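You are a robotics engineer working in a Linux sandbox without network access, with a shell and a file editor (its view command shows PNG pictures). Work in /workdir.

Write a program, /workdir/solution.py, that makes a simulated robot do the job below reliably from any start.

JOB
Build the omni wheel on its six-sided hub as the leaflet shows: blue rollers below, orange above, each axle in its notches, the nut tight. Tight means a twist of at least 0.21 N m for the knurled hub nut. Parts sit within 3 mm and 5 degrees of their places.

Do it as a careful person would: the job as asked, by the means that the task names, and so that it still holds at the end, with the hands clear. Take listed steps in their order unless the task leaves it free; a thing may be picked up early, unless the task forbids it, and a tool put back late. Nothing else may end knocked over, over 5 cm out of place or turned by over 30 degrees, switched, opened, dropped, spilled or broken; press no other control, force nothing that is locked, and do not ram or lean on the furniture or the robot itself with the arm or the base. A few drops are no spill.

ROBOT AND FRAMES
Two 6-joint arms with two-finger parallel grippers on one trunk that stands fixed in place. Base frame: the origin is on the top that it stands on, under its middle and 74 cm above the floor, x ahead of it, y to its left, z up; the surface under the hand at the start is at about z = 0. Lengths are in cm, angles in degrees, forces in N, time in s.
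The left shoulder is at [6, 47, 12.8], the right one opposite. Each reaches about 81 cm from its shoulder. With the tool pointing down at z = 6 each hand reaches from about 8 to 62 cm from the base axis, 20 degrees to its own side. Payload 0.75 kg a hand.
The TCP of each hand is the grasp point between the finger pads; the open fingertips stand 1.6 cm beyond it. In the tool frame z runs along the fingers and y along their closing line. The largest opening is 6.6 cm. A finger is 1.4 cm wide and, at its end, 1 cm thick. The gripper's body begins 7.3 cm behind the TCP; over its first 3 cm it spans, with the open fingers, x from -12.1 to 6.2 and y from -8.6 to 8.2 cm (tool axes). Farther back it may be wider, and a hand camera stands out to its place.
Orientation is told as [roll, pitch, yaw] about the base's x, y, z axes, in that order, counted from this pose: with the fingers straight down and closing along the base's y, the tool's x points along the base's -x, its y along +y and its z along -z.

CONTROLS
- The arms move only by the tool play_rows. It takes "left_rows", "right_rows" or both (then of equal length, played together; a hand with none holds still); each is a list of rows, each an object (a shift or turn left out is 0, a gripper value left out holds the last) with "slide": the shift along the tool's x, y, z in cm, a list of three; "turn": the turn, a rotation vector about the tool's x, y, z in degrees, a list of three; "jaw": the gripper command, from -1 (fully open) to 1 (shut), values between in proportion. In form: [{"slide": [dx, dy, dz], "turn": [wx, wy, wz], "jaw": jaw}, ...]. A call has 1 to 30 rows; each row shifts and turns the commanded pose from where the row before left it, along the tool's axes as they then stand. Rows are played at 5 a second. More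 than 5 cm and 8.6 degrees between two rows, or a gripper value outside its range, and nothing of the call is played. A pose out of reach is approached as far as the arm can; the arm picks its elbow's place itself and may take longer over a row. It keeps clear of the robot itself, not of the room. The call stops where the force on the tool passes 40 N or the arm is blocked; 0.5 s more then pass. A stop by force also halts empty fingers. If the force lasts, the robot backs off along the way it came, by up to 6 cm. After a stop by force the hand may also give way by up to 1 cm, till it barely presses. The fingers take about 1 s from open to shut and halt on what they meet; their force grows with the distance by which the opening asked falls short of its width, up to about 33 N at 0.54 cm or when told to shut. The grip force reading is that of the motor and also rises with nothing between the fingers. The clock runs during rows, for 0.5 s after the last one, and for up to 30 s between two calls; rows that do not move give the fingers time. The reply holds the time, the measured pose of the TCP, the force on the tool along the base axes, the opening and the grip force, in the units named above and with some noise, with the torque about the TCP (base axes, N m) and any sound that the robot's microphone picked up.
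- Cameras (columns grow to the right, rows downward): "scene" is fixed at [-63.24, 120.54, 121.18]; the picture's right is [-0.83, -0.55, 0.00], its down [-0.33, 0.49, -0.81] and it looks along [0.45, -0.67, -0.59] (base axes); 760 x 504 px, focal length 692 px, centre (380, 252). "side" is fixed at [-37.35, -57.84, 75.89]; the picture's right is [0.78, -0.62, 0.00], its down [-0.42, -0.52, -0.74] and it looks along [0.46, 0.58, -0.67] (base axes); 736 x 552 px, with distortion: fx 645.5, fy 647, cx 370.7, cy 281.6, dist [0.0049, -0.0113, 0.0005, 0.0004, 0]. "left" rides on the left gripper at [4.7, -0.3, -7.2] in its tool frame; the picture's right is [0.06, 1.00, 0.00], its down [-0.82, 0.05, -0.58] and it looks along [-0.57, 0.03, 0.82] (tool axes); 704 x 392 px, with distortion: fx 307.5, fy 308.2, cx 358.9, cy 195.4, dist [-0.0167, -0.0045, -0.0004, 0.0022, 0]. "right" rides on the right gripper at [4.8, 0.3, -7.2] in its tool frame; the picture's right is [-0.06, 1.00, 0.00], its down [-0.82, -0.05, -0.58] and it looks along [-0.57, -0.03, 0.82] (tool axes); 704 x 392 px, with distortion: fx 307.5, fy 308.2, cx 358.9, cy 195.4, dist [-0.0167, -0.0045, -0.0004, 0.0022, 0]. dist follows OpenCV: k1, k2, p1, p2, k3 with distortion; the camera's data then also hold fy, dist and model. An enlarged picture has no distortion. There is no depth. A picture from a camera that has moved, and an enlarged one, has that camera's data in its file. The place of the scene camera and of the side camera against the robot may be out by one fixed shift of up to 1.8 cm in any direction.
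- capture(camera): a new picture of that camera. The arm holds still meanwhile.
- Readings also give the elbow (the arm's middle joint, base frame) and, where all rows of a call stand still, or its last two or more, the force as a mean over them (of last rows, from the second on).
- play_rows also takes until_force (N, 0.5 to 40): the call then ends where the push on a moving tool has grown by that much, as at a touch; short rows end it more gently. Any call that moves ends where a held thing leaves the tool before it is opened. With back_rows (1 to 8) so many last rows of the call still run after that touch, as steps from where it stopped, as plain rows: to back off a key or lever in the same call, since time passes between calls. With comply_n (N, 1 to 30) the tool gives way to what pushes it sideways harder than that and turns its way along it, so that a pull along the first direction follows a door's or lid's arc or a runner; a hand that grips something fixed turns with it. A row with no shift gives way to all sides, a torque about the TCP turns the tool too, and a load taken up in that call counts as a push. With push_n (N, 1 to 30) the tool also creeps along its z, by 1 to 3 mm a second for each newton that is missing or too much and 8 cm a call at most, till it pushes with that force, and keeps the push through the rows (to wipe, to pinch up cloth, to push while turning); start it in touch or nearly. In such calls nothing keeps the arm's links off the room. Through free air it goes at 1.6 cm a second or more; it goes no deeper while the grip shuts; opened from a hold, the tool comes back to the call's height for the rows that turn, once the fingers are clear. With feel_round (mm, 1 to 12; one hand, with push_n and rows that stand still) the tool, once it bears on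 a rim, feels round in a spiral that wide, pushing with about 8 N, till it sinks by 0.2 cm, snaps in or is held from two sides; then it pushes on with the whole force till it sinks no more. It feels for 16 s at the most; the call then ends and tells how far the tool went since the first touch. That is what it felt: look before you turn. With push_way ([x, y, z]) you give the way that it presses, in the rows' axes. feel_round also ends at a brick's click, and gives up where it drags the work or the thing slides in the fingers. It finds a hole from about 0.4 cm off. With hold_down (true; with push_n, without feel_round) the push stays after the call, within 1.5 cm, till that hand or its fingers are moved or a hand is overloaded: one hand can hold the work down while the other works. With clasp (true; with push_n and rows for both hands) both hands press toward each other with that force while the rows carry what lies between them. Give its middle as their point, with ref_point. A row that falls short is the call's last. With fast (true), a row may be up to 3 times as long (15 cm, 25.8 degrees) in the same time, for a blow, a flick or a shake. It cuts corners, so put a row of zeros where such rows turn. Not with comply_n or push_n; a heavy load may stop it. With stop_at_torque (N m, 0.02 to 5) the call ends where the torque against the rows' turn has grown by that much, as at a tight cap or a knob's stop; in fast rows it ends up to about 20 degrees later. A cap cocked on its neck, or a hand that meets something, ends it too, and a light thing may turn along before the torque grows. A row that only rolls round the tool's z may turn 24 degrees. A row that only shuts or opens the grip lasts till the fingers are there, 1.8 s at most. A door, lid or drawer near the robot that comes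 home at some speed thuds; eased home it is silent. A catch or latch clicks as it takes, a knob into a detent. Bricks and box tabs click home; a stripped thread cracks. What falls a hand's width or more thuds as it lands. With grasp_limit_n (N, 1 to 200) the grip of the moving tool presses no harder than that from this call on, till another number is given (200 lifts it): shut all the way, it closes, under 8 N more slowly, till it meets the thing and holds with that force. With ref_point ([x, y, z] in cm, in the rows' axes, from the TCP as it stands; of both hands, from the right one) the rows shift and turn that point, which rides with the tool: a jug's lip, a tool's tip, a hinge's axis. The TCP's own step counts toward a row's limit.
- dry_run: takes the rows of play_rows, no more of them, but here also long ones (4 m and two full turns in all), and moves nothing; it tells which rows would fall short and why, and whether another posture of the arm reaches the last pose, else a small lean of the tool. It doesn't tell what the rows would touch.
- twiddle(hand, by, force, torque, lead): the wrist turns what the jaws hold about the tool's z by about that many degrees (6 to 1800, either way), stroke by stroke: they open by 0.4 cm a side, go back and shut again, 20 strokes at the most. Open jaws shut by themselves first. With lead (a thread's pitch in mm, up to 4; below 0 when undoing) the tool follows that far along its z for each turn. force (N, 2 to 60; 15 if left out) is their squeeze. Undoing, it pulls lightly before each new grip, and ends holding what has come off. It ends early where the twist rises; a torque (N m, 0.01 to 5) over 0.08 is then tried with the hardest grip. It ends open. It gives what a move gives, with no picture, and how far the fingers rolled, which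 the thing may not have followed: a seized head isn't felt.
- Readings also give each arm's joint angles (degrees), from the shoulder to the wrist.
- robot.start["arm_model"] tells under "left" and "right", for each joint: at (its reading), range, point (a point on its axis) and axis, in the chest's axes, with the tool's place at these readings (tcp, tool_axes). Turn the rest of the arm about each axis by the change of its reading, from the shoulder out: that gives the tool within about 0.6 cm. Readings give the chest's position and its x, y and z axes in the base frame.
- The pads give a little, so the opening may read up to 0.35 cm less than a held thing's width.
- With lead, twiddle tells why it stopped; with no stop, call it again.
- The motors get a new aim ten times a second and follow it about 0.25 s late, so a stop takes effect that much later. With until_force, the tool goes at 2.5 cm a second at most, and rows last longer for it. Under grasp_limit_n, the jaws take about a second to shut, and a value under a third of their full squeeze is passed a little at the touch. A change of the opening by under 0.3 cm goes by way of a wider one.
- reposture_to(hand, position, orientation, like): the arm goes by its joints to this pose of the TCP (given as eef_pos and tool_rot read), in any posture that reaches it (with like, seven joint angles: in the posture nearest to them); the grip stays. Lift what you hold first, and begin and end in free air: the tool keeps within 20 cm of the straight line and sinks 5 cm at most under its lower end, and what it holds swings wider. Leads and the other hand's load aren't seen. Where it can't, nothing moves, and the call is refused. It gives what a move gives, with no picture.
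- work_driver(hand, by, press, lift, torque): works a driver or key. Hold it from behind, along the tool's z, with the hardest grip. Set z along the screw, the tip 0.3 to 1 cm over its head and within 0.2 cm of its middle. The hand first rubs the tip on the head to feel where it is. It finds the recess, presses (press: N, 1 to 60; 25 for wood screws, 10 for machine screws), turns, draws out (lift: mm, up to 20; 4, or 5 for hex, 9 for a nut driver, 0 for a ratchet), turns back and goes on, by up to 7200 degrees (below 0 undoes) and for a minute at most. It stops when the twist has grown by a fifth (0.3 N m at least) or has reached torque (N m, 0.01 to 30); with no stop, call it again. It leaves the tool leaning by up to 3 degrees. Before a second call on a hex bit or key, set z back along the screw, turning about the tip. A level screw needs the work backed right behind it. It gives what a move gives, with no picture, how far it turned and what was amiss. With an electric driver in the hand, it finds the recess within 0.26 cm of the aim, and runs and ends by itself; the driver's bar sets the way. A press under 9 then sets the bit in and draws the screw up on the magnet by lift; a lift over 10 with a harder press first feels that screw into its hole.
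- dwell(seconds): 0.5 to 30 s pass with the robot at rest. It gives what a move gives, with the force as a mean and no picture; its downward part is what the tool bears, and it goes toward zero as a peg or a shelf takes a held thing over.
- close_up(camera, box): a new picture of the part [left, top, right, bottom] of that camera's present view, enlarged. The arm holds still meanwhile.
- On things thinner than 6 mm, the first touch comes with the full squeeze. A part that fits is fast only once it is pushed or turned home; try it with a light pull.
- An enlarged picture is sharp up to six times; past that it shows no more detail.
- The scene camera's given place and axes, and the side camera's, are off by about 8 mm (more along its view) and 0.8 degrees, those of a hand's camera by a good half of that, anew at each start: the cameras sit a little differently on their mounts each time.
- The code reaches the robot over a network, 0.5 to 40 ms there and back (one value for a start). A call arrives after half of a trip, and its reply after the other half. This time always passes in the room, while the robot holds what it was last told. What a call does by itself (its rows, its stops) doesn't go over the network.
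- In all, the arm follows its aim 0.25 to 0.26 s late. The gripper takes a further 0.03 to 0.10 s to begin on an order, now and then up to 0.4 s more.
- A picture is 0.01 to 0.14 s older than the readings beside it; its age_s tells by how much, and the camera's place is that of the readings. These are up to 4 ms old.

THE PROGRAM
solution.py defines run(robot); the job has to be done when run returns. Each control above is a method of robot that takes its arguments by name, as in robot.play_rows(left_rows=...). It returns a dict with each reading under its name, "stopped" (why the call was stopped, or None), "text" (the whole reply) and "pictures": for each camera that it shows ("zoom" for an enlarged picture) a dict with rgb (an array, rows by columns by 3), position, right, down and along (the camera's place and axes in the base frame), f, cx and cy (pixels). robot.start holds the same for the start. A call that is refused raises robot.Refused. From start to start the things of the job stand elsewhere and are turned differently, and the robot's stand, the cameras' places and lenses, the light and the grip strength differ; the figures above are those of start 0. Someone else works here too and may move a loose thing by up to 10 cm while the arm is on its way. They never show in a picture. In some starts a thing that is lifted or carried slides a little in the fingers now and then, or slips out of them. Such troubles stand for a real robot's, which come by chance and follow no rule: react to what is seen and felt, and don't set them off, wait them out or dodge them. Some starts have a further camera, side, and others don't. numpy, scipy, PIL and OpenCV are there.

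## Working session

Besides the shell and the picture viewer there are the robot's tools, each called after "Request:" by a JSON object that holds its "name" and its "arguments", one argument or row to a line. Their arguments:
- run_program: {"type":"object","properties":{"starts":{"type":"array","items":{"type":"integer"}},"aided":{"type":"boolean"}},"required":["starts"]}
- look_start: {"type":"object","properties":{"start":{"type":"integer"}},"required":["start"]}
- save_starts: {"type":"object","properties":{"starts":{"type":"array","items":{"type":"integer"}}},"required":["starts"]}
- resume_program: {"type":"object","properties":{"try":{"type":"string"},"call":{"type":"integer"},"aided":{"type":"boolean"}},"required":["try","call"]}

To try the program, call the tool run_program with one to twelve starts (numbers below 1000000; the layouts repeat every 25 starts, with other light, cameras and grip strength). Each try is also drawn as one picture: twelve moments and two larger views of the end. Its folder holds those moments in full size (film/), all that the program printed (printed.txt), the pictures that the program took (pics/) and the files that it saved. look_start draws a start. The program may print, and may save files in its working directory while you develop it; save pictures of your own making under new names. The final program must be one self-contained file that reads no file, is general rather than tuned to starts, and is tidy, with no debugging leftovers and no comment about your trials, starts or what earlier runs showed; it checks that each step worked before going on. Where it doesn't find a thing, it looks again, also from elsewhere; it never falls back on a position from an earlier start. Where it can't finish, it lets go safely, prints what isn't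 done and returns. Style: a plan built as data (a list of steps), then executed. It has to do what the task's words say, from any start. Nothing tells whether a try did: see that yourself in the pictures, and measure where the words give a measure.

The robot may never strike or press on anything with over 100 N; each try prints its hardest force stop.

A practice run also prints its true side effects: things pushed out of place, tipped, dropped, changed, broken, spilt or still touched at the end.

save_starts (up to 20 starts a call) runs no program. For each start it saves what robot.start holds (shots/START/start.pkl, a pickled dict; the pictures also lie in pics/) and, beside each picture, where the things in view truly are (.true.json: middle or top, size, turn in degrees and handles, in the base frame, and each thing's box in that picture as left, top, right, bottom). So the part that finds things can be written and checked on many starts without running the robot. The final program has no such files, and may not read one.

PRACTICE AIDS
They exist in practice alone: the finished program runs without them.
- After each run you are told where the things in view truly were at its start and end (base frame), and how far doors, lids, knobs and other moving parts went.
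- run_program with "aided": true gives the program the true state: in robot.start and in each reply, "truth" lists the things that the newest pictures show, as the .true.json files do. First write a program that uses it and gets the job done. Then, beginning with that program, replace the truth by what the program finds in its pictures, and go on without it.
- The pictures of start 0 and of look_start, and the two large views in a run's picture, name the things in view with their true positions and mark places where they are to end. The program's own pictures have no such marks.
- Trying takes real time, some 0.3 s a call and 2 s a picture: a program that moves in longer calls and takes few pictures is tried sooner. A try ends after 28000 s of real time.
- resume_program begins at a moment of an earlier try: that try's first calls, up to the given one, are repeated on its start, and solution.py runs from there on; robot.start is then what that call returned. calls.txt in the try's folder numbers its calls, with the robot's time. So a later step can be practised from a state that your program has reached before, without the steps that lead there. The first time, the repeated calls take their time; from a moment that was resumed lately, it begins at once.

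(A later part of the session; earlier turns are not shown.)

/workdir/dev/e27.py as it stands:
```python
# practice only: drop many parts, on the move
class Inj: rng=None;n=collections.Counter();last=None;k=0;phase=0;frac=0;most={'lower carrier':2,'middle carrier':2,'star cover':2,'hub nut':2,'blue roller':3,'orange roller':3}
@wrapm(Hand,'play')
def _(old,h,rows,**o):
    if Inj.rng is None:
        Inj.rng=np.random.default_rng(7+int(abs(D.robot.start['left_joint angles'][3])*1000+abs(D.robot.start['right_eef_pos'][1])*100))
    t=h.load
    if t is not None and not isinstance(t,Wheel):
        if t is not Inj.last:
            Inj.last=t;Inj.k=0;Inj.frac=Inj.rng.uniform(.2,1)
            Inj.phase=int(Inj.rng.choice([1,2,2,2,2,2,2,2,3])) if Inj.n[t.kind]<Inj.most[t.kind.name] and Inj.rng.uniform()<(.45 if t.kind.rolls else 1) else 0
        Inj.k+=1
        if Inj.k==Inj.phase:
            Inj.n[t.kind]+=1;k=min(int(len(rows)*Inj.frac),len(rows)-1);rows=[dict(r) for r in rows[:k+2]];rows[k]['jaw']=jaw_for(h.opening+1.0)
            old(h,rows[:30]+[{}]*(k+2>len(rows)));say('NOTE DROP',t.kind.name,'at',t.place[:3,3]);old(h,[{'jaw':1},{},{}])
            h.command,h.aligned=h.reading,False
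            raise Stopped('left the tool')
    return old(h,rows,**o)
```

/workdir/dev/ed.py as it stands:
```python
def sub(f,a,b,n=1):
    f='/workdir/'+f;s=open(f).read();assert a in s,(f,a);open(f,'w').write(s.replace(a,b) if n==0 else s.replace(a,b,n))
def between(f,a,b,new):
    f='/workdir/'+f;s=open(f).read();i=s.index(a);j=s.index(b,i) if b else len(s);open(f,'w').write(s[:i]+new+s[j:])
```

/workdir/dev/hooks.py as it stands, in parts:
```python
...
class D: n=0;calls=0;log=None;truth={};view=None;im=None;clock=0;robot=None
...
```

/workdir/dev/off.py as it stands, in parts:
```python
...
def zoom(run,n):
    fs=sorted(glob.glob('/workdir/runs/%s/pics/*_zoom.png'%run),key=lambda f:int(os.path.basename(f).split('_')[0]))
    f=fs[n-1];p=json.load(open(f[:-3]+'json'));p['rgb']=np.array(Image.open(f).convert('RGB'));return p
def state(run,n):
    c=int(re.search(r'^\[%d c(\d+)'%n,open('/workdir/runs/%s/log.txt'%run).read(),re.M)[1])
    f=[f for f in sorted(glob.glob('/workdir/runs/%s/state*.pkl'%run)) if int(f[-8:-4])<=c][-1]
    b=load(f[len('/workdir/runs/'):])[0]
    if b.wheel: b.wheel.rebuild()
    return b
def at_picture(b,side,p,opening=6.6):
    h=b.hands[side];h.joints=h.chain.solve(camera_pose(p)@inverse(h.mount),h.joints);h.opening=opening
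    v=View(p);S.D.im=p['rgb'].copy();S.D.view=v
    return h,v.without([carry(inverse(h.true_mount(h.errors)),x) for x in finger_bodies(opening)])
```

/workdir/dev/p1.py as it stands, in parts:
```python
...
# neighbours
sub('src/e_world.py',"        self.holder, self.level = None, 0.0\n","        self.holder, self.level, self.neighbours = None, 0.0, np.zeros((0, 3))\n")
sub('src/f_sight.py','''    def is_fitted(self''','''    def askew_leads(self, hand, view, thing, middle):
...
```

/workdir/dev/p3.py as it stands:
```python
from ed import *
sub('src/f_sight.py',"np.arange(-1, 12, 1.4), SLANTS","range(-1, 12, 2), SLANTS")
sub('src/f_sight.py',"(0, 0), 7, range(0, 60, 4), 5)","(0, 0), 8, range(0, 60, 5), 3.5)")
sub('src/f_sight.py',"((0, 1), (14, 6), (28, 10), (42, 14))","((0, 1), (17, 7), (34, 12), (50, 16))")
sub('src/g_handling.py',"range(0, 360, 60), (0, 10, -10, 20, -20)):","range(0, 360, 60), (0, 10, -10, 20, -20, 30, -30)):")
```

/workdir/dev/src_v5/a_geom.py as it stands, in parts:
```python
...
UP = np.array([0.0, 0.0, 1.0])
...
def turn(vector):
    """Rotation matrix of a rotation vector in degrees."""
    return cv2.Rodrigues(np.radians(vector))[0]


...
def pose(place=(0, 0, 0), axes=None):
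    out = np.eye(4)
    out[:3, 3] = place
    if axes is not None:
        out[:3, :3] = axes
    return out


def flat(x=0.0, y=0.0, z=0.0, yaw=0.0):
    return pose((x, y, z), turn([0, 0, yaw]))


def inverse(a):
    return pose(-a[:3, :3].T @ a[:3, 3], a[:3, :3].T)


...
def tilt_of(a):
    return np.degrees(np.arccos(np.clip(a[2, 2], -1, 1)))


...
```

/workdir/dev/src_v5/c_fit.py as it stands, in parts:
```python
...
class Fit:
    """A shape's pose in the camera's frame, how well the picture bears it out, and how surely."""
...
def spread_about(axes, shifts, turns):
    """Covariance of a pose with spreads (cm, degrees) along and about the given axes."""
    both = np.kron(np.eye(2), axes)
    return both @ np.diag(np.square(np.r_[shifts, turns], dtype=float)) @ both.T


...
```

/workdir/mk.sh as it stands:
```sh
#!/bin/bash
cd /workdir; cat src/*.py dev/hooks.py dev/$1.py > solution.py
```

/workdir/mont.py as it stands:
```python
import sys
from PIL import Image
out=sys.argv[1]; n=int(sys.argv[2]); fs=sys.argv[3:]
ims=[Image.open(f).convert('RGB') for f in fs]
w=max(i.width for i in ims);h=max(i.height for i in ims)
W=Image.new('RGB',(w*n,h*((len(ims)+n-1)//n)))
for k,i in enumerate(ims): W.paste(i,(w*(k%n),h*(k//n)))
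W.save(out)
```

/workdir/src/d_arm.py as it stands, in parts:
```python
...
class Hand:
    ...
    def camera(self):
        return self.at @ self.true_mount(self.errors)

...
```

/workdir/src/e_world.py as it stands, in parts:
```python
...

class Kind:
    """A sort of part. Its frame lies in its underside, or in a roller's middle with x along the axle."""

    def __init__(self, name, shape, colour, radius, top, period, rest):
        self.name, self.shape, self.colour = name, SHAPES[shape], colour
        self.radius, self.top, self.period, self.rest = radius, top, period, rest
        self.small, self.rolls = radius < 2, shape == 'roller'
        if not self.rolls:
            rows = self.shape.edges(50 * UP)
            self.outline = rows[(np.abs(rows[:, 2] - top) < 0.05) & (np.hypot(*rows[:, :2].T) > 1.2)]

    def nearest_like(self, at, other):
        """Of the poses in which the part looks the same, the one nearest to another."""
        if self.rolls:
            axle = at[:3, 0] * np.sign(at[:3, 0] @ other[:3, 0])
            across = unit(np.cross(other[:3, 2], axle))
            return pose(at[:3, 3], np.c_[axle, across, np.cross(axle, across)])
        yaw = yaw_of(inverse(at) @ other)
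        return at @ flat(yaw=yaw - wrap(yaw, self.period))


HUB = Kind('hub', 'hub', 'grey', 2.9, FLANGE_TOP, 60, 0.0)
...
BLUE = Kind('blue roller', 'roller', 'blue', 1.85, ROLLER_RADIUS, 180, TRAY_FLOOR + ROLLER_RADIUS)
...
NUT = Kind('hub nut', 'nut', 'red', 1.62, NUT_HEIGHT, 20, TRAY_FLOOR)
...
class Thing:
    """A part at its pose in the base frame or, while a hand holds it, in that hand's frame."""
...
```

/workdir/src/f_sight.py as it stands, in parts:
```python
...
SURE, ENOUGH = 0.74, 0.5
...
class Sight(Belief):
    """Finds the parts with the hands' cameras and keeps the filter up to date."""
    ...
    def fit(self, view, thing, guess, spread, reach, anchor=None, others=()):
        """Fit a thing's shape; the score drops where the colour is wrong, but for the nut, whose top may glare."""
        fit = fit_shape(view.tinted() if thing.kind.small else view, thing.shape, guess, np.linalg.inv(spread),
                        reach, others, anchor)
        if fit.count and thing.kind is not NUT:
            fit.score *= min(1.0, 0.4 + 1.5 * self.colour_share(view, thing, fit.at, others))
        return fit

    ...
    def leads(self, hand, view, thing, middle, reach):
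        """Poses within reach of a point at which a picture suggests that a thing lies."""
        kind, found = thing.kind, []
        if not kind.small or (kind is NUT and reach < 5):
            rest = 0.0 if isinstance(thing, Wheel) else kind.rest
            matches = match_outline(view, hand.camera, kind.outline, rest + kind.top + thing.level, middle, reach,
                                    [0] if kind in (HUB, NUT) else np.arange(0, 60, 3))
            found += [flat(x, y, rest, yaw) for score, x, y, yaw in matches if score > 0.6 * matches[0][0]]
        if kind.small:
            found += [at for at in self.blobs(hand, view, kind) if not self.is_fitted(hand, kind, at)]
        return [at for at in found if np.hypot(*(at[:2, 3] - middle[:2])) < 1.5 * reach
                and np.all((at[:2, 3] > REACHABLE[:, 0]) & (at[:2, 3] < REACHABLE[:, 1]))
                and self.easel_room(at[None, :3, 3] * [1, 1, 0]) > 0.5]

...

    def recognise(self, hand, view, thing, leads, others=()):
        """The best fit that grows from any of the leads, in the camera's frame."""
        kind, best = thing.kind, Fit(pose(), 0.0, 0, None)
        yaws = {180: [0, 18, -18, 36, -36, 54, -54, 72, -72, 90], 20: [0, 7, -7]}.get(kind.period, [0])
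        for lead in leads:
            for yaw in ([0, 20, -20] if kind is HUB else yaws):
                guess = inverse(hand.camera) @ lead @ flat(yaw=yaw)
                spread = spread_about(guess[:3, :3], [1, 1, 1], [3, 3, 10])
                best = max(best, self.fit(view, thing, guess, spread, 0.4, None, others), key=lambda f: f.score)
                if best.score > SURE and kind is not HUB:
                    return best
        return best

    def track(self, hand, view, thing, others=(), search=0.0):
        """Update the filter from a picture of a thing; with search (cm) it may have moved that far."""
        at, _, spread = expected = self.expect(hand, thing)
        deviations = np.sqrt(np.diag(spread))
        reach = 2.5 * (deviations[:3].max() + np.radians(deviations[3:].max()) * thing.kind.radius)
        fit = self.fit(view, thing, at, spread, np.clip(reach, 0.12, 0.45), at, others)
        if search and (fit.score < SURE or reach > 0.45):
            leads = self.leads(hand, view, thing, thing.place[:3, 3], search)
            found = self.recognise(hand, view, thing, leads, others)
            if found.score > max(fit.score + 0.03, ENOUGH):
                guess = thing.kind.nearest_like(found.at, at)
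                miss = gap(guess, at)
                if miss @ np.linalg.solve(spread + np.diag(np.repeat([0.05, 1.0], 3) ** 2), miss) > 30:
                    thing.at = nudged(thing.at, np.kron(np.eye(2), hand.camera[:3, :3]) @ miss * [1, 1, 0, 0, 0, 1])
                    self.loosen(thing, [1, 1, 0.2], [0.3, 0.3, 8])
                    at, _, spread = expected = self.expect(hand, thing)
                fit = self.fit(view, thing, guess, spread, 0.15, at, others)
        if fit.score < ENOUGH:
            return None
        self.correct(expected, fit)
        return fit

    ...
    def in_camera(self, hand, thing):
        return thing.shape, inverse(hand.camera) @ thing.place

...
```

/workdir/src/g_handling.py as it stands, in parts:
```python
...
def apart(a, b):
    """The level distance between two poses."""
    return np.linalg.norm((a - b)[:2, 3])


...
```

```bash
cd /workdir && cat > dev/p4.py <<'EOF'
from ed import *
sub('src/f_sight.py',"            rest = 0.0 if isinstance(thing, Wheel) else kind.rest\n","            rest = 0.0 if isinstance(thing, Wheel) else middle[2] if kind is NUT else kind.rest\n")
between('src/f_sight.py',"    def recognise(","    def track(",'''    def recognise(self, hand, view, thing, leads, others=()):
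        """The best fit that grows from any of the leads, in the camera's frame."""
        kind, best = thing.kind, Fit(pose(), 0.0, 0, None)
        for variants in kind.variants:
            for lead, variant in itertools.product(leads, variants):
                guess = inverse(hand.camera) @ lead @ variant
                spread = spread_about(guess[:3, :3], [1, 1, 1], [5, 5, 10] if kind.small else [3, 3, 10])
                best = max(best, self.fit(view, thing, guess, spread, 0.4, None, others), key=lambda f: f.score)
                if best.score > SURE and kind is not HUB:
                    return best
        return best

''')
sub('src/e_world.py','''        if not self.rolls:
            rows =''','''        self.variants = variants_of(shape)
        if not self.rolls:
            rows =''')
sub('src/e_world.py','''class Kind:''','''def variants_of(shape):
    """Turns of a first guess from which a shape is fitted: level ones, and then tipped ones for small parts."""
    if shape == 'roller':
        level = [flat(yaw=yaw) for yaw in (0, 18, -18, 36, -36, 54, -54, 72, -72, 90)]
        return [level, [flat(yaw=yaw) @ pose(0.3 * UP, turn([0, 30, 0])) for yaw in range(0, 360, 24)]]
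    if shape == 'nut':
        level = [flat(yaw=yaw) for yaw in (0, 7, -7)]
        return [level, [flat(yaw=yaw) @ pose(0.5 * UP, turn([0, 22, 0])) for yaw in range(0, 360, 45)]]
    return [[flat(yaw=yaw) for yaw in ((0, 20, -20) if shape == 'hub' else (0,))]]


class Kind:''')
sub('src/g_handling.py','''        if fit.score < ENOUGH:
            return False
        found =''','''        if fit.score < ENOUGH + 0.1 * thing.kind.small:
            return False
        found =''')
EOF
cd dev && python p4.py && cd .. && ./mk.sh full && cat > dev/t32.py <<'EOF'
from off import *
import time
for run,ns,kind,side,at in (('046_start8',[96,103],BLUE,0,(20.6,-9.2,1.54)),('046_start73',[236,248],NUT,0,(17.23,-.35,5.74)),('046_start73',[237,249],NUT,0,(18.5,-3.97,.44)),('046_start73',[261],NUT,0,(16,3,.44))):
  for n in ns:
    b=state(run,n);p=zoom(run,n);h,v=at_picture(b,side,p);t=Thing(kind,flat(*at),None);t0=time.process_time();S.D.scores=[]
    L=sorted(b.leads(h,v,t,t.at[:3,3],2.5),key=lambda l:apart(l,t.at))
    f=Sight.recognise(b,h,v,t,L[:3],[b.in_camera(h,b.wheel)]);a=h.camera@f.at
    print(run,n,len(L),'%.1f s'%(time.process_time()-t0),'%.2f'%f.score,a[:3,3],a[:3,0],'%.0f'%tilt_of(a))
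EOF
cd dev; python t32.py
```

```text
046_start8 96 1 2.1 s 0.84 [20.17 -8.92  1.91] [ 0.8  -0.09 -0.59] 37
046_start8 103 1 2.1 s 0.89 [20.41 -8.92  1.95] [ 0.81 -0.09 -0.58] 36
046_start73 236 4 0.3 s 0.99 [16.94  0.57  6.4 ] [ 0.99  0.12 -0.  ] 0
046_start73 248 4 0.4 s 0.98 [16.94  0.56  6.4 ] [ 0.99  0.12 -0.  ] 0
046_start73 237 2 1.9 s 0.53 [21.43 -2.85 -1.64] [ 0.07  0.89 -0.44] 27
046_start73 249 2 1.7 s 0.55 [20.78 -1.64  1.23] [ 0.99  0.12 -0.  ] 15
046_start73 261 1 0.9 s 0.59 [16.43  3.08  0.26] [ 0.99 -0.01 -0.1 ] 9
```

```bash
cd /workdir && sed -i 's/default_rng(7+/default_rng(11+/' dev/e27.py && sed -i "s/'blue roller':3,'orange roller':3/'blue roller':5,'orange roller':5/; s/'lower carrier':2,'middle carrier':2,'star cover':2/'lower carrier':1,'middle carrier':1,'star cover':1/; s/(.45 if/(.5 if/" dev/e27.py && ./mk.sh e27
```

```text
(no output)
```

Request:
{"name": "run_program", "arguments": {
  "starts": [0,4,6,13,18,24],
  "aided": true
}}

```text
start 0: the program ran to its end; ended at 1545 s after 1958 calls; force stops 0; side effects: none; picture: runs/047_start0/film.png
truly, at the start (base frame, cm): six-sided hub middle [18.5, -5.9, 3.5], turned -114.0 degrees; lower carrier middle [14.5, 13.9, 1.2], turned -93.0 degrees; middle carrier middle [15.0, -21.1, 1.6], turned -93.0 degrees; star cover middle [14.5, -33.7, 0.8], turned -93.0 degrees; blue roller middle [1.6, 27.5, 1.5], turned -93.0 degrees; blue roller middle [1.2, 20.5, 1.5], turned -93.0 degrees; blue roller middle [0.8, 13.5, 1.5], turned -93.0 degrees; blue roller middle [6.4, 27.2, 1.5], turned -93.0 degrees; blue roller middle [6.0, 20.2, 1.5], turned -93.0 degrees; blue roller middle [5.6, 13.2, 1.5], turned -93.0 degrees; orange roller middle [1.5, -19.8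, 1.5], turned -93.0 degrees; orange roller middle [1.2, -26.8, 1.5], turned -93.0 degrees; orange roller middle [0.8, -33.8, 1.5], turned -93.0 degrees; orange roller middle [6.3, -20.0, 1.5], turned -93.0 degrees; orange roller middle [6.0, -27.0, 1.5], turned -93.0 degrees; orange roller middle [5.6, -34.0, 1.5], turned -93.0 degrees
truly, at the end (base frame, cm): six-sided hub middle [15.6, -0.5, 3.5], turned 133.0 degrees; lower carrier middle [15.6, -0.5, 1.6], turned 133.0 degrees; middle carrier middle [15.6, -0.5, 3.6], turned -107.0 degrees; star cover middle [15.6, -0.5, 5.3], turned -107.0 degrees; blue roller middle [11.8, -1.4, 2.0], turned 103.0 degrees; blue roller middle [14.5, -4.3, 2.0], turned 163.0 degrees; blue roller middle [16.8, 3.3, 2.0], turned 163.0 degrees; blue roller middle [12.9, 2.4, 2.0], turned -137.0 degrees; blue roller middle [19.5, 0.4, 2.0], turned 103.0 degrees; blue roller middle [18.3, -3.4, 2.0], turned -137.0 degrees; orange roller middle [18.5, 2.2, 4.4], turned -47.0 degrees; orange roller middle [16.5, -4.4, 4.4], turned -167.0 degrees; orange roller middle [14.6, 3.4, 4.4], turned -167.0 degrees; orange roller middle [11.7, 0.7, 4.4], turned -107.0 degrees; orange roller middle [12.7, -3.2, 4.4], turned -47.0 degrees; orange roller middle [19.4, -1.7, 4.4], turned -107.0 degrees
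put on the lower carrier: left the tool
lay in blue roller 2: left the tool
lay in blue roller 4: left the tool
lay in blue roller 5: left the tool
lay in blue roller 5: left the tool
put on the middle carrier: left the tool
lay in orange roller 3: left the tool
lay in orange roller 4: left the tool
lay in orange roller 4: left the tool
put on the star cover: left the tool
see to a fallen star cover: the fingers closed to 0.0 cm on the star cover
start the nut: left the tool
start the nut: left the tool
The wheel is built and its nut is tight.

start 4: the program ran to its end; ended at 1434 s after 1494 calls; force stops 0; side effects: none; picture: runs/047_start4/film.png
truly, at the start (base frame, cm): six-sided hub middle [12.7, 2.8, 3.5], turned -85.0 degrees; lower carrier middle [16.1, 21.7, 1.2], turned -87.0 degrees; middle carrier middle [17.3, -14.5, 1.6], turned -78.0 degrees; star cover middle [20.0, -26.8, 0.8], turned -78.0 degrees; blue roller middle [1.9, 33.8, 1.5], turned -87.0 degrees; blue roller middle [2.2, 26.8, 1.5], turned -87.0 degrees; blue roller middle [2.6, 19.8, 1.5], turned -87.0 degrees; blue roller middle [6.7, 34.0, 1.5], turned -87.0 degrees; blue roller middle [7.0, 27.0, 1.5], turned -87.0 degrees; blue roller middle [7.4, 20.0, 1.5], turned -87.0 degrees; orange roller middle [3.9, -16.7, 1.5], turned -78.0 degrees; orange roller middle [5.4, -23.5, 1.5], turned -78.0 degrees; orange roller middle [6.9, -30.3, 1.5], turned -78.0 degrees; orange roller middle [8.6, -15.6, 1.5], turned -78.0 degrees; orange roller middle [10.1, -22.5, 1.5], turned -78.0 degrees; orange roller middle [11.5, -29.3, 1.5], turned -78.0 degrees
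truly, at the end (base frame, cm): six-sided hub middle [18.2, 2.3, 3.5], turned 141.0 degrees; lower carrier middle [18.2, 2.3, 1.6], turned 80.0 degrees; middle carrier middle [18.2, 2.3, 3.6], turned 139.0 degrees; star cover middle [18.2, 2.3, 5.3], turned -101.0 degrees; blue roller middle [14.5, 0.9, 2.0], turned 109.0 degrees; blue roller middle [15.2, 4.9, 2.0], turned 49.0 degrees; blue roller middle [19.0, 6.2, 2.0], turned 170.0 degrees; blue roller middle [17.5, -1.6, 2.0], turned 170.0 degrees; blue roller middle [21.3, -0.2, 2.0], turned -131.0 degrees; blue roller middle [22.0, 3.7, 2.0], turned 110.0 degrees; orange roller middle [22.1, 1.6, 4.4], turned 79.0 degrees; orange roller middle [19.5, -1.5, 4.4], turned -161.0 degrees; orange roller middle [17.0, 6.0, 4.4], turned -161.0 degrees; orange roller middle [14.3, 3.1, 4.4], turned 79.0 degrees; orange roller middle [20.8, 5.3, 4.4], turned 139.0 degrees; orange roller middle [15.6, -0.7, 4.4], turned 139.0 degrees
put on the lower carrier: left the tool
lay in blue roller 1: left the tool
lay in blue roller 2: left the tool
lay in blue roller 3: the arm fell short of a pose
lay in blue roller 5: left the tool
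put on the middle carrier: left the tool
see to a fallen middle carrier: the fingers do not get round the middle carrier
lay in orange roller 1: left the tool
lay in orange roller 1: left the tool
lay in orange roller 1: left the tool
lay in orange roller 1: left the tool
lay in orange roller 4: left the tool
put on the star cover: left the tool
start the nut: left the tool
start the nut: left the tool
The wheel is built and its nut is tight.

start 6: the program ran to its end; ended at 1523 s after 1420 calls; force stops 0; side effects: none; picture: runs/047_start6/film.png
truly, at the start (base frame, cm): six-sided hub middle [13.7, 2.4, 3.5], turned -90.0 degrees; lower carrier middle [17.6, 15.9, 1.2], turned -99.0 degrees; middle carrier middle [16.8, -14.1, 1.6], turned -91.0 degrees; star cover middle [16.6, -26.7, 0.8], turned -91.0 degrees; blue roller middle [6.2, 30.7, 1.5], turned -99.0 degrees; blue roller middle [5.1, 23.8, 1.5], turned -99.0 degrees; blue roller middle [3.9, 16.9, 1.5], turned -99.0 degrees; blue roller middle [10.9, 29.9, 1.5], turned -99.0 degrees; blue roller middle [9.8, 23.0, 1.5], turned -99.0 degrees; blue roller middle [8.7, 16.1, 1.5], turned -99.0 degrees; orange roller middle [3.3, -13.1, 1.5], turned -91.0 degrees; orange roller middle [3.1, -20.1, 1.5], turned -91.0 degrees; orange roller middle [3.0, -27.1, 1.5], turned -91.0 degrees; orange roller middle [8.1, -13.2, 1.5], turned -91.0 degrees; orange roller middle [7.9, -20.2, 1.5], turned -91.0 degrees; orange roller middle [7.8, -27.2, 1.5], turned -91.0 degrees
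truly, at the end (base frame, cm): six-sided hub middle [17.0, 2.0, 3.5], turned 134.0 degrees; lower carrier middle [17.0, 2.0, 1.6], turned 73.0 degrees; middle carrier middle [17.0, 2.0, 3.6], turned 74.0 degrees; star cover middle [17.1, 2.0, 5.3], turned -47.0 degrees; blue roller middle [18.1, 5.8, 2.0], turned -17.0 degrees; blue roller middle [14.3, 4.9, 2.0], turned -137.0 degrees; blue roller middle [19.8, -0.8, 2.0], turned 43.0 degrees; blue roller middle [20.9, 3.0, 2.0], turned 103.0 degrees; blue roller middle [15.9, -1.8, 2.0], turned 163.0 degrees; blue roller middle [13.1, 1.1, 2.0], turned 103.0 degrees; orange roller middle [16.1, 5.9, 4.4], turned -166.0 degrees; orange roller middle [18.0, -1.9, 4.4], turned -167.0 degrees; orange roller middle [20.9, 0.8, 4.4], turned 73.0 degrees; orange roller middle [14.2, -0.8, 4.4], turned 134.0 degrees; orange roller middle [19.9, 4.7, 4.4], turned 134.0 degrees; orange roller middle [13.2, 3.1, 4.4], turned 74.0 degrees
put on the lower carrier: left the tool
lay in blue roller 2: left the tool
lay in blue roller 4: left the tool
lay in blue roller 4: left the tool
lay in blue roller 4: left the tool
lay in blue roller 4: left the tool
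put on the middle carrier: left the tool
lay in orange roller 1: left the tool
lay in orange roller 2: left the tool
lay in orange roller 2: left the tool
lay in orange roller 2: left the tool
lay in orange roller 3: left the tool
put on the star cover: left the tool
start the nut: left the tool
start the nut: left the tool
The wheel is built and its nut is tight.

start 13: the program ran to its end; ended at 1434 s after 1391 calls; force stops 0; side effects: none; picture: runs/047_start13/film.png
truly, at the start (base frame, cm): six-sided hub middle [17.7, -1.1, 3.5], turned -99.0 degrees; lower carrier middle [17.4, 16.7, 1.2], turned -100.0 degrees; middle carrier middle [14.8, -20.1, 1.6], turned -90.0 degrees; star cover middle [14.9, -32.7, 0.8], turned -90.0 degrees; blue roller middle [6.2, 31.7, 1.5], turned -100.0 degrees; blue roller middle [5.0, 24.8, 1.5], turned -100.0 degrees; blue roller middle [3.8, 17.9, 1.5], turned -100.0 degrees; blue roller middle [10.9, 30.8, 1.5], turned -100.0 degrees; blue roller middle [9.7, 23.9, 1.5], turned -100.0 degrees; blue roller middle [8.5, 17.0, 1.5], turned -100.0 degrees; orange roller middle [1.2, -19.5, 1.5], turned -90.0 degrees; orange roller middle [1.2, -26.5, 1.5], turned -90.0 degrees; orange roller middle [1.3, -33.5, 1.5], turned -90.0 degrees; orange roller middle [6.0, -19.4, 1.5], turned -90.0 degrees; orange roller middle [6.0, -26.4, 1.5], turned -90.0 degrees; orange roller middle [6.1, -33.4, 1.5], turned -90.0 degrees
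truly, at the end (base frame, cm): six-sided hub middle [19.6, -1.1, 3.5], turned -149.0 degrees; lower carrier middle [19.6, -1.2, 1.6], turned 152.0 degrees; middle carrier middle [19.6, -1.2, 3.6], turned -148.0 degrees; star cover middle [19.7, -1.2, 5.3], turned -89.0 degrees; blue roller middle [19.6, 2.8, 2.0], turned -178.0 degrees; blue roller middle [19.8, -5.2, 2.0], turned -178.0 degrees; blue roller middle [16.2, -3.2, 2.0], turned 122.0 degrees; blue roller middle [23.0, 0.9, 2.0], turned 122.0 degrees; blue roller middle [23.2, -3.0, 2.0], turned -118.0 degrees; blue roller middle [16.2, 0.7, 2.0], turned -118.0 degrees; orange roller middle [17.8, -4.8, 4.4], turned 152.0 degrees; orange roller middle [21.7, -4.6, 4.4], turned -148.0 degrees; orange roller middle [23.6, -1.1, 4.4], turned 92.0 degrees; orange roller middle [21.6, 2.3, 4.4], turned 152.0 degrees; orange roller middle [15.7, -1.4, 4.4], turned 92.0 degrees; orange roller middle [17.5, 2.2, 4.4], turned -148.0 degrees
put on the lower carrier: left the tool
lay in blue roller 2: left the tool
lay in blue roller 2: left the tool
lay in blue roller 2: the blue roller does not go into its notches
lay in blue roller 6: left the tool
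put on the middle carrier: left the tool
lay in orange roller 1: left the tool
lay in orange roller 2: left the tool
lay in orange roller 3: left the tool
put on the star cover: left the tool
start the nut: left the tool
start the nut: left the tool
run the nut down: the nut is not seen on the stud
run the nut down: the nut is not seen on the stud
run the nut down: the nut is not seen on the stud
run the nut down: the nut is not seen on the stud
run the nut down: the nut is not seen on the stud
run the nut down: the nut is not seen on the stud
run the nut down: the nut is not seen on the stud
run the nut down: the nut is not seen on the stud
run the nut down: the nut is not seen on the stud
run the nut down: the nut is not seen on the stud
run the nut down: the nut is not seen on the stud
run the nut down: the nut is not seen on the stud
Not done: run the nut down; tighten the nut.

start 18: the program ran to its end; ended at 1296 s after 1483 calls; force stops 0; side effects: none; picture: runs/047_start18/film.png
truly, at the start (base frame, cm): six-sided hub middle [15.5, -2.9, 3.5], turned -80.0 degrees; lower carrier middle [19.2, 17.0, 1.2], turned -77.0 degrees; middle carrier middle [18.8, -21.1, 1.6], turned -92.0 degrees; star cover middle [18.4, -33.7, 0.8], turned -92.0 degrees; blue roller middle [3.0, 26.4, 1.5], turned -77.0 degrees; blue roller middle [4.6, 19.6, 1.5], turned -77.0 degrees; blue roller middle [6.2, 12.7, 1.5], turned -77.0 degrees; blue roller middle [7.7, 27.5, 1.5], turned -77.0 degrees; blue roller middle [9.3, 20.7, 1.5], turned -77.0 degrees; blue roller middle [10.9, 13.8, 1.5], turned -77.0 degrees; orange roller middle [5.2, -20.0, 1.5], turned -92.0 degrees; orange roller middle [5.0, -27.0, 1.5], turned -92.0 degrees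; orange roller middle [4.8, -34.0, 1.5], turned -92.0 degrees; orange roller middle [10.0, -20.1, 1.5], turned -92.0 degrees; orange roller middle [9.8, -27.1, 1.5], turned -92.0 degrees; orange roller middle [9.6, -34.1, 1.5], turned -92.0 degrees
truly, at the end (base frame, cm): six-sided hub middle [17.2, -0.7, 3.5], turned 150.0 degrees; lower carrier middle [17.2, -0.7, 1.6], turned 151.0 degrees; middle carrier middle [17.2, -0.7, 3.6], turned -147.0 degrees; star cover middle [18.4, -33.7, 0.8], turned -92.0 degrees; blue roller middle [17.1, 3.2, 2.0], turned -179.0 degrees; blue roller middle [13.7, 1.1, 2.0], turned -119.0 degrees; blue roller middle [13.8, -2.9, 2.0], turned 121.0 degrees; blue roller middle [17.3, -4.7, 2.0], turned -178.0 degrees; blue roller middle [20.6, 1.3, 2.0], turned 122.0 degrees; blue roller middle [20.7, -2.7, 2.0], turned -119.0 degrees; orange roller middle [15.3, -4.2, 4.4], turned -27.0 degrees; orange roller middle [29.2, 1.0, 1.1], turned 60.0 degrees; orange roller middle [15.1, 2.6, 4.4], turned -147.0 degrees; orange roller middle [13.2, -1.0, 4.4], turned -87.0 degrees; orange roller middle [21.2, -0.6, 4.4], turned -87.0 degrees; orange roller middle [19.4, -4.1, 4.4], turned -147.0 degrees
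put on the lower carrier: left the tool
lay in blue roller 1: left the tool
lay in blue roller 1: left the tool
lay in blue roller 2: left the tool
lay in blue roller 3: left the tool
lay in blue roller 4: left the tool
put on the middle carrier: left the tool
lay in orange roller 2: left the tool
lay in orange roller 5: left the tool
lay in orange roller 5: left the tool
lay in orange roller 6: left the tool
lay in orange roller 6: left the tool
lay in orange roller 6: the orange roller cannot be reached
lay in orange roller 6: the orange roller cannot be reached
lay in orange roller 6: the orange roller cannot be reached
lay in orange roller 6: the orange roller cannot be reached
lay in orange roller 6: the orange roller cannot be reached
lay in orange roller 6: the orange roller cannot be reached
lay in orange roller 6: the orange roller cannot be reached
lay in orange roller 6: the orange roller cannot be reached
lay in orange roller 6: the orange roller cannot be reached
lay in orange roller 6: the orange roller cannot be reached
Not done: lay in orange roller 6; check the orange rollers; put on the star cover; settle the star cover; start the nut; run the nut down; tighten the nut.

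start 24: the program ran to its end; ended at 837 s after 1163 calls; force stops 0; side effects: omni blue on the floor; picture: runs/047_start24/film.png
truly, at the start (base frame, cm): six-sided hub middle [19.6, 2.1, 3.5], turned -100.0 degrees; lower carrier middle [15.7, 18.0, 1.2], turned -103.0 degrees; middle carrier middle [19.8, -13.3, 1.6], turned -94.0 degrees; star cover middle [18.9, -25.9, 0.8], turned -94.0 degrees; blue roller middle [5.3, 33.5, 1.5], turned -103.0 degrees; blue roller middle [3.8, 26.7, 1.5], turned -103.0 degrees; blue roller middle [2.2, 19.9, 1.5], turned -103.0 degrees; blue roller middle [10.0, 32.5, 1.5], turned -103.0 degrees; blue roller middle [8.5, 25.6, 1.5], turned -103.0 degrees; blue roller middle [6.9, 18.8, 1.5], turned -103.0 degrees; orange roller middle [6.3, -11.7, 1.5], turned -94.0 degrees; orange roller middle [5.8, -18.7, 1.5], turned -94.0 degrees; orange roller middle [5.3, -25.7, 1.5], turned -94.0 degrees; orange roller middle [11.0, -12.1, 1.5], turned -94.0 degrees; orange roller middle [10.6, -19.0, 1.5], turned -94.0 degrees; orange roller middle [10.1, -26.0, 1.5], turned -94.0 degrees
truly, at the end (base frame, cm): six-sided hub middle [19.1, 1.8, 3.5], turned 116.0 degrees; lower carrier middle [19.1, 1.8, 1.6], turned 58.0 degrees; middle carrier middle [19.8, -13.3, 1.6], turned -94.0 degrees; star cover middle [18.9, -25.9, 0.8], turned -94.0 degrees; blue roller middle [21.0, -1.8, 2.0], turned 28.0 degrees; blue roller middle [-28.2, 1.5, -72.9], turned 93.0 degrees; blue roller middle [17.3, 5.3, 2.0], turned -152.0 degrees; blue roller middle [23.2, 1.7, 2.0], turned 88.0 degrees; blue roller middle [15.2, 2.0, 2.0], turned 88.0 degrees; blue roller middle [21.3, 5.2, 2.0], turned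 148.0 degrees; orange roller middle [6.3, -11.7, 1.5], turned -94.0 degrees; orange roller middle [5.8, -18.7, 1.5], turned -94.0 degrees; orange roller middle [5.3, -25.7, 1.5], turned -94.0 degrees; orange roller middle [11.0, -12.1, 1.5], turned -94.0 degrees; orange roller middle [10.6, -19.0, 1.5], turned -94.0 degrees; orange roller middle [10.1, -26.0, 1.5], turned -94.0 degrees
put on the lower carrier: left the tool
lay in blue roller 1: left the tool
lay in blue roller 3: left the tool
lay in blue roller 4: left the tool
lay in blue roller 5: left the tool
lay in blue roller 5: left the tool
lay in blue roller 6: the blue roller is nowhere to be seen
lay in blue roller 6: the blue roller is nowhere to be seen
lay in blue roller 6: the blue roller is nowhere to be seen
lay in blue roller 6: the blue roller is nowhere to be seen
lay in blue roller 6: the blue roller is nowhere to be seen
lay in blue roller 6: the blue roller is nowhere to be seen
lay in blue roller 6: the blue roller is nowhere to be seen
lay in blue roller 6: the blue roller is nowhere to be seen
lay in blue roller 6: the blue roller is nowhere to be seen
lay in blue roller 6: the blue roller is nowhere to be seen
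lay in blue roller 6: the blue roller is nowhere to be seen
lay in blue roller 6: the blue roller is nowhere to be seen
Not done: lay in blue roller 6; check the blue rollers; put on the middle carrier; settle the middle carrier; lay in orange roller 1; lay in orange roller 2; lay in orange roller 3; lay in orange roller 4; lay in orange roller 5; lay in orange roller 6; check the orange rollers; put on the star cover; settle the star cover; start the nut; run the nut down; tighten the nut.
```

```bash
cd /workdir && L=runs/047_start13/log.txt; n=$(grep -n "Trouble run the nut" $L | head -1 | cut -d: -f1); sed -n "$((n-75)),${n}p" $L | grep -E "DROP|inspect hub|grasp|OFFSET|NUT|Trouble|STEP|track|see_both" | cut -c1-150
```

```text
[197 c1217 t1219]    track wheel True [0.92] 0.2s
[197 c1217 t1219] STEP start the nut left cpu 264
[200 c1231 t1228] inspect hub nut False [23.21  7.22  0.44] -90.0
[203 c1243 t1241] inspect hub nut True [23.35  6.84 -0.52] -84.4
[204 c1247 t1246]    track hub nut True [0.77] 0.1s
[204 c1257 t1260] grasp hub nut w 3.07 in hand [0.01 0.   0.36]
[205 c1262 t1266]    track hub nut True [0.65] 0.1s
[205 c1262 t1266]    track wheel True [0.89 0.88] 0.7s
[205 c1262 t1266] see_both in hand [-0.19  0.01  0.6 ] w 3.07 wheel [20.08 -0.98  0.01] 31.1
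[206 c1269 t1276]    track hub nut True [0.66] 0.1s
[206 c1269 t1276]    track wheel True [0.88] 0.2s
[206 c1269 t1276] see_both in hand [-0.18  0.01  0.59] w 3.07 wheel [20.07 -0.98  0.03] 31.1
[206 c1269 t1276] OFFSET [ 0.08 -0.01  0.39  0.5  -0.02  0.91]
[206 c1269 t1276] OFFSET [ 0.08 -0.01  0.39  0.5  -0.02  0.91]
[207 c1271 t1278]    track hub nut True [0.67] 0.1s
[207 c1271 t1278]    track wheel True [0.88] 0.2s
[207 c1271 t1278] see_both in hand [-0.2   0.02  0.6 ] w 3.07 wheel [20.08 -0.97  0.04] 31.1
[207 c1271 t1278] OFFSET [ 0.09  0.01 -0.55  0.5  -0.31  0.4 ]
[207 c1277 t1287] STEP run the nut down left cpu 272
[209 c1285 t1295]    track wheel True [0.86] 0.6s
[209 c1285 t1295] Trouble run the nut down Trouble('the nut is not seen on the stud') | see_nut:1843 < run_nut_down:1860
```

```bash
cd /workdir && R=runs/047_start13; python mont.py v/m.png 3 $R/p203.jpg $R/p205.jpg $R/p209.jpg $R/p211.jpg runs/047_start0/$(grep "NUT left" runs/047_start0/log.txt | head -1 | sed 's/\[\([0-9]*\) .*/p\1.jpg/') runs/047_start4/$(grep "NUT left" runs/047_start4/log.txt | head -1 | sed 's/\[\([0-9]*\) .*/p\1.jpg/'); for d in runs/04[67]_*; do echo $d $(grep "NUT left" $d/log.txt | head -2 | cut -d']' -f2-3); done
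```

```text
runs/046_start10 NUT left 0.769 wheel yaw 21.4 [0.83 0.5 0.99 0.99 0.43] NUT left 0.677 wheel yaw 21.4 [0.84 0.99 0.99 1. 0.99]
runs/046_start11
runs/046_start15 NUT left 0.748 wheel yaw 50.0 [0.88 1. 0.55 1. 1. ] NUT left 0.670 wheel yaw 49.9 [0.88 0.99 0.99 0.99 0.99]
runs/046_start73 NUT left 0.761 wheel yaw 62.7 [0.86 0.98 0.98 0.98 0.98] NUT left 0.676 wheel yaw 62.7 [0.87 0.98 0.98 0.98 0.98]
runs/046_start8
runs/046_start9 NUT left 0.729 wheel yaw 36.9 [0.87 1. 0.45 1. 1. ] NUT left 0.646 wheel yaw 36.7 [0.88 1. 0.56 1. 1. ]
runs/047_start0 NUT left 0.777 wheel yaw 37.4 [0.85 0.99 0.99 0.99 0.99] NUT left 0.700 wheel yaw 37.2 [0.86 0.99 0.5 0.99 0.99]
runs/047_start13
runs/047_start18
runs/047_start24
runs/047_start4 NUT left 0.741 wheel yaw 23.5 [0.89 0.98 0.98 0.98 0.51] NUT left 0.669 wheel yaw 23.3 [0.85 1. 1. 1. 1. ]
runs/047_start6 NUT left 0.732 wheel yaw 18.3 [0.89 0.99 0.99 0.99 0.99] NUT left 0.651 wheel yaw 18.2 [0.88 0.97 0.55 0.98 0.98]
```

View /workdir/v/m.png

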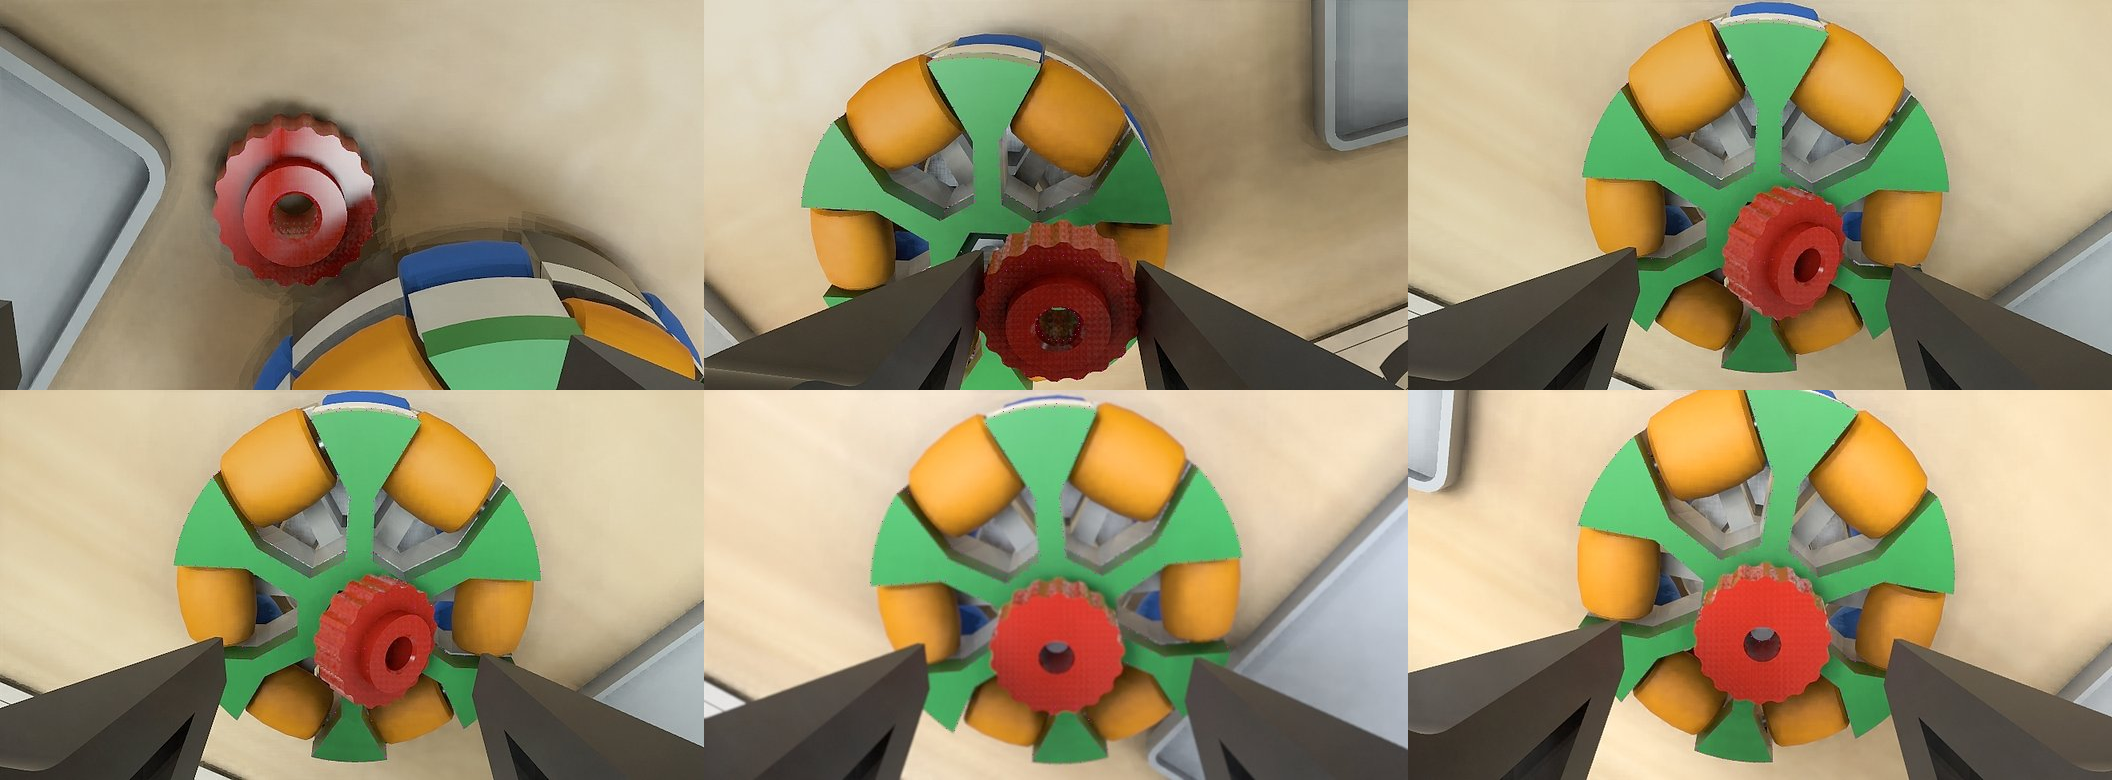

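```bash
cd /workdir && L=runs/047_start13/log.txt; n=$(grep -n "does not go into" $L | head -1 | cut -d: -f1); sed -n "$((n-150)),${n}p" $L | grep -E "inspect blue|grasp|OFFSET|LEAN|Trouble|STEP" | cut -c1-120 | awk '!s[$0]++' | head -32; L=runs/047_start4/log.txt; n=$(grep -n "fell short" $L | head -1 | cut -d: -f1); sed -n "$((n-5)),${n}p" $L | cut -c1-220
```

```text
[53 c299 t296] OFFSET [-0.61  0.68  1.97  0.04  0.41 -9.88]
[53 c299 t296] LEAN 18 False blue dir 36 hub [18.37 -0.95]
[54 c308 t310] OFFSET [ -1.14   0.47   2.09   0.01   0.06 -14.61]
[54 c308 t310] LEAN 21 False blue dir 51 hub [18.68 -0.79]
[55 c317 t323] OFFSET [ -0.75   0.72   1.99   0.03   0.34 -10.4 ]
[55 c317 t323] LEAN 19 False blue dir 61 hub [18.97 -0.58]
[56 c326 t336] OFFSET [-0.62  0.82  2.01  0.06  0.75 -8.49]
[56 c326 t336] LEAN 20 False blue dir 70 hub [19.24 -0.16]
[57 c335 t349] OFFSET [-0.59  0.9   1.94  0.02  0.23 -8.77]
[57 c335 t349] LEAN 19 False blue dir 79 hub [19.47  0.39]
[58 c344 t361] OFFSET [-0.51  0.77  2.    0.02  0.43 -5.74]
[58 c344 t361] LEAN 20 False blue dir 85 hub [19.54  0.84]
[59 c353 t374] OFFSET [-0.24  0.44  2.08  0.01  0.33 -3.14]
[59 c353 t374] LEAN 19 False blue dir 88 hub [19.53  0.98]
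[60 c362 t386] OFFSET [-0.19  0.42  2.06 -0.01 -0.26 -2.37]
[60 c362 t386] LEAN 20 False blue dir 90 hub [19.52  1.08]
[62 c381 t412] grasp lower carrier w 0.7 in hand [-0.03  0.    5.76]
[64 c393 t423] Trouble lay in blue roller 2 OutOfReach('the blue roller does not go into its notches') | put_roller:1762
[48 c335 t263] HOME False 0.10 201 x 0.22 y [ 0.02 -0.16] z [-0.06 -0.12]
[48 c335 t263] TWIST [ 0.06 -0.18] [0.82 0.83 0.83] 166
[48 c335 t263] TRUTH hub [18.5  1.4  3.5] -86.0 0 [('low', 'r0.1', 1.6, -146.0, 0), ('blu', 'r4.0', 2.0, -56.0, 0), ('blu', 'r4.1', 2.0, -116.0, 76)]
[48 c335 t263] STEP lay in blue roller 3 left cpu 57
[48 c345 t269] !! play_rows ["left hand out of reach, approached as far as the arm can: row 15 (row 15: the arm would meet the robot's body; short by 1.8 cm and 0.0 degrees)"]
[48 c345 t269] Trouble lay in blue roller 3 OutOfReach('the arm fell short of a pose') | play:710 < move:719 < try_travel:1217 < inspect:1269 < find:1302 < pick:1439 < put_roller:1756
```

```bash
cd /workdir && R=runs/047_start13; python mont.py v/m.png 3 $R/p052.jpg $R/p053.jpg $R/p057.jpg; grep -E "^\[(4[5-9]|5[0-3]) " $R/log.txt | grep -E "TRUTH|DROP|inspect blue|grasp" | cut -c1-200
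```

```text
[46 c244 t232] TRUTH hub [17.7 -1.1  3.5] -99.0 0 [('low', 'r0.0', 1.6, -158.0, 0), ('blu', 'r4.3', 2.4, -58.0, 15), ('blu', 'r3.9', 2.0, -68.0, 12)]
[47 c250 t238] inspect blue roller True [11.28 31.19  1.47] -100.1
[48 c256 t245] grasp blue roller w 2.03 in hand [ 0.05  0.   -0.35]
[49 c262 t253] NOTE DROP blue roller at [21.61  0.59  4.8 ]
[49 c263 t254] TRUTH hub [17.8 -1.1  3.5] -97.0 0 [('low', 'r0.1', 1.6, -156.0, 0), ('blu', 'r3.6', 4.5, -70.0, 24), ('blu', 'r4.4', 2.4, -56.0, 24), ('blu', 'r3.8', 2.0, -66.0, 10)]
[49 c273 t269] TRUTH hub [17.9 -1.1  3.5] -97.0 0 [('low', 'r0.0', 1.6, -154.0, 0), ('blu', 'r4.2', 2.4, -54.0, 24), ('blu', 'r4.0', 2.0, -64.0, 11)]
[50 c279 t271] inspect blue roller True [11.34 31.35  1.49] -103.6
[51 c285 t278] grasp blue roller w 2.07 in hand [-0.06  0.   -0.4 ]
```

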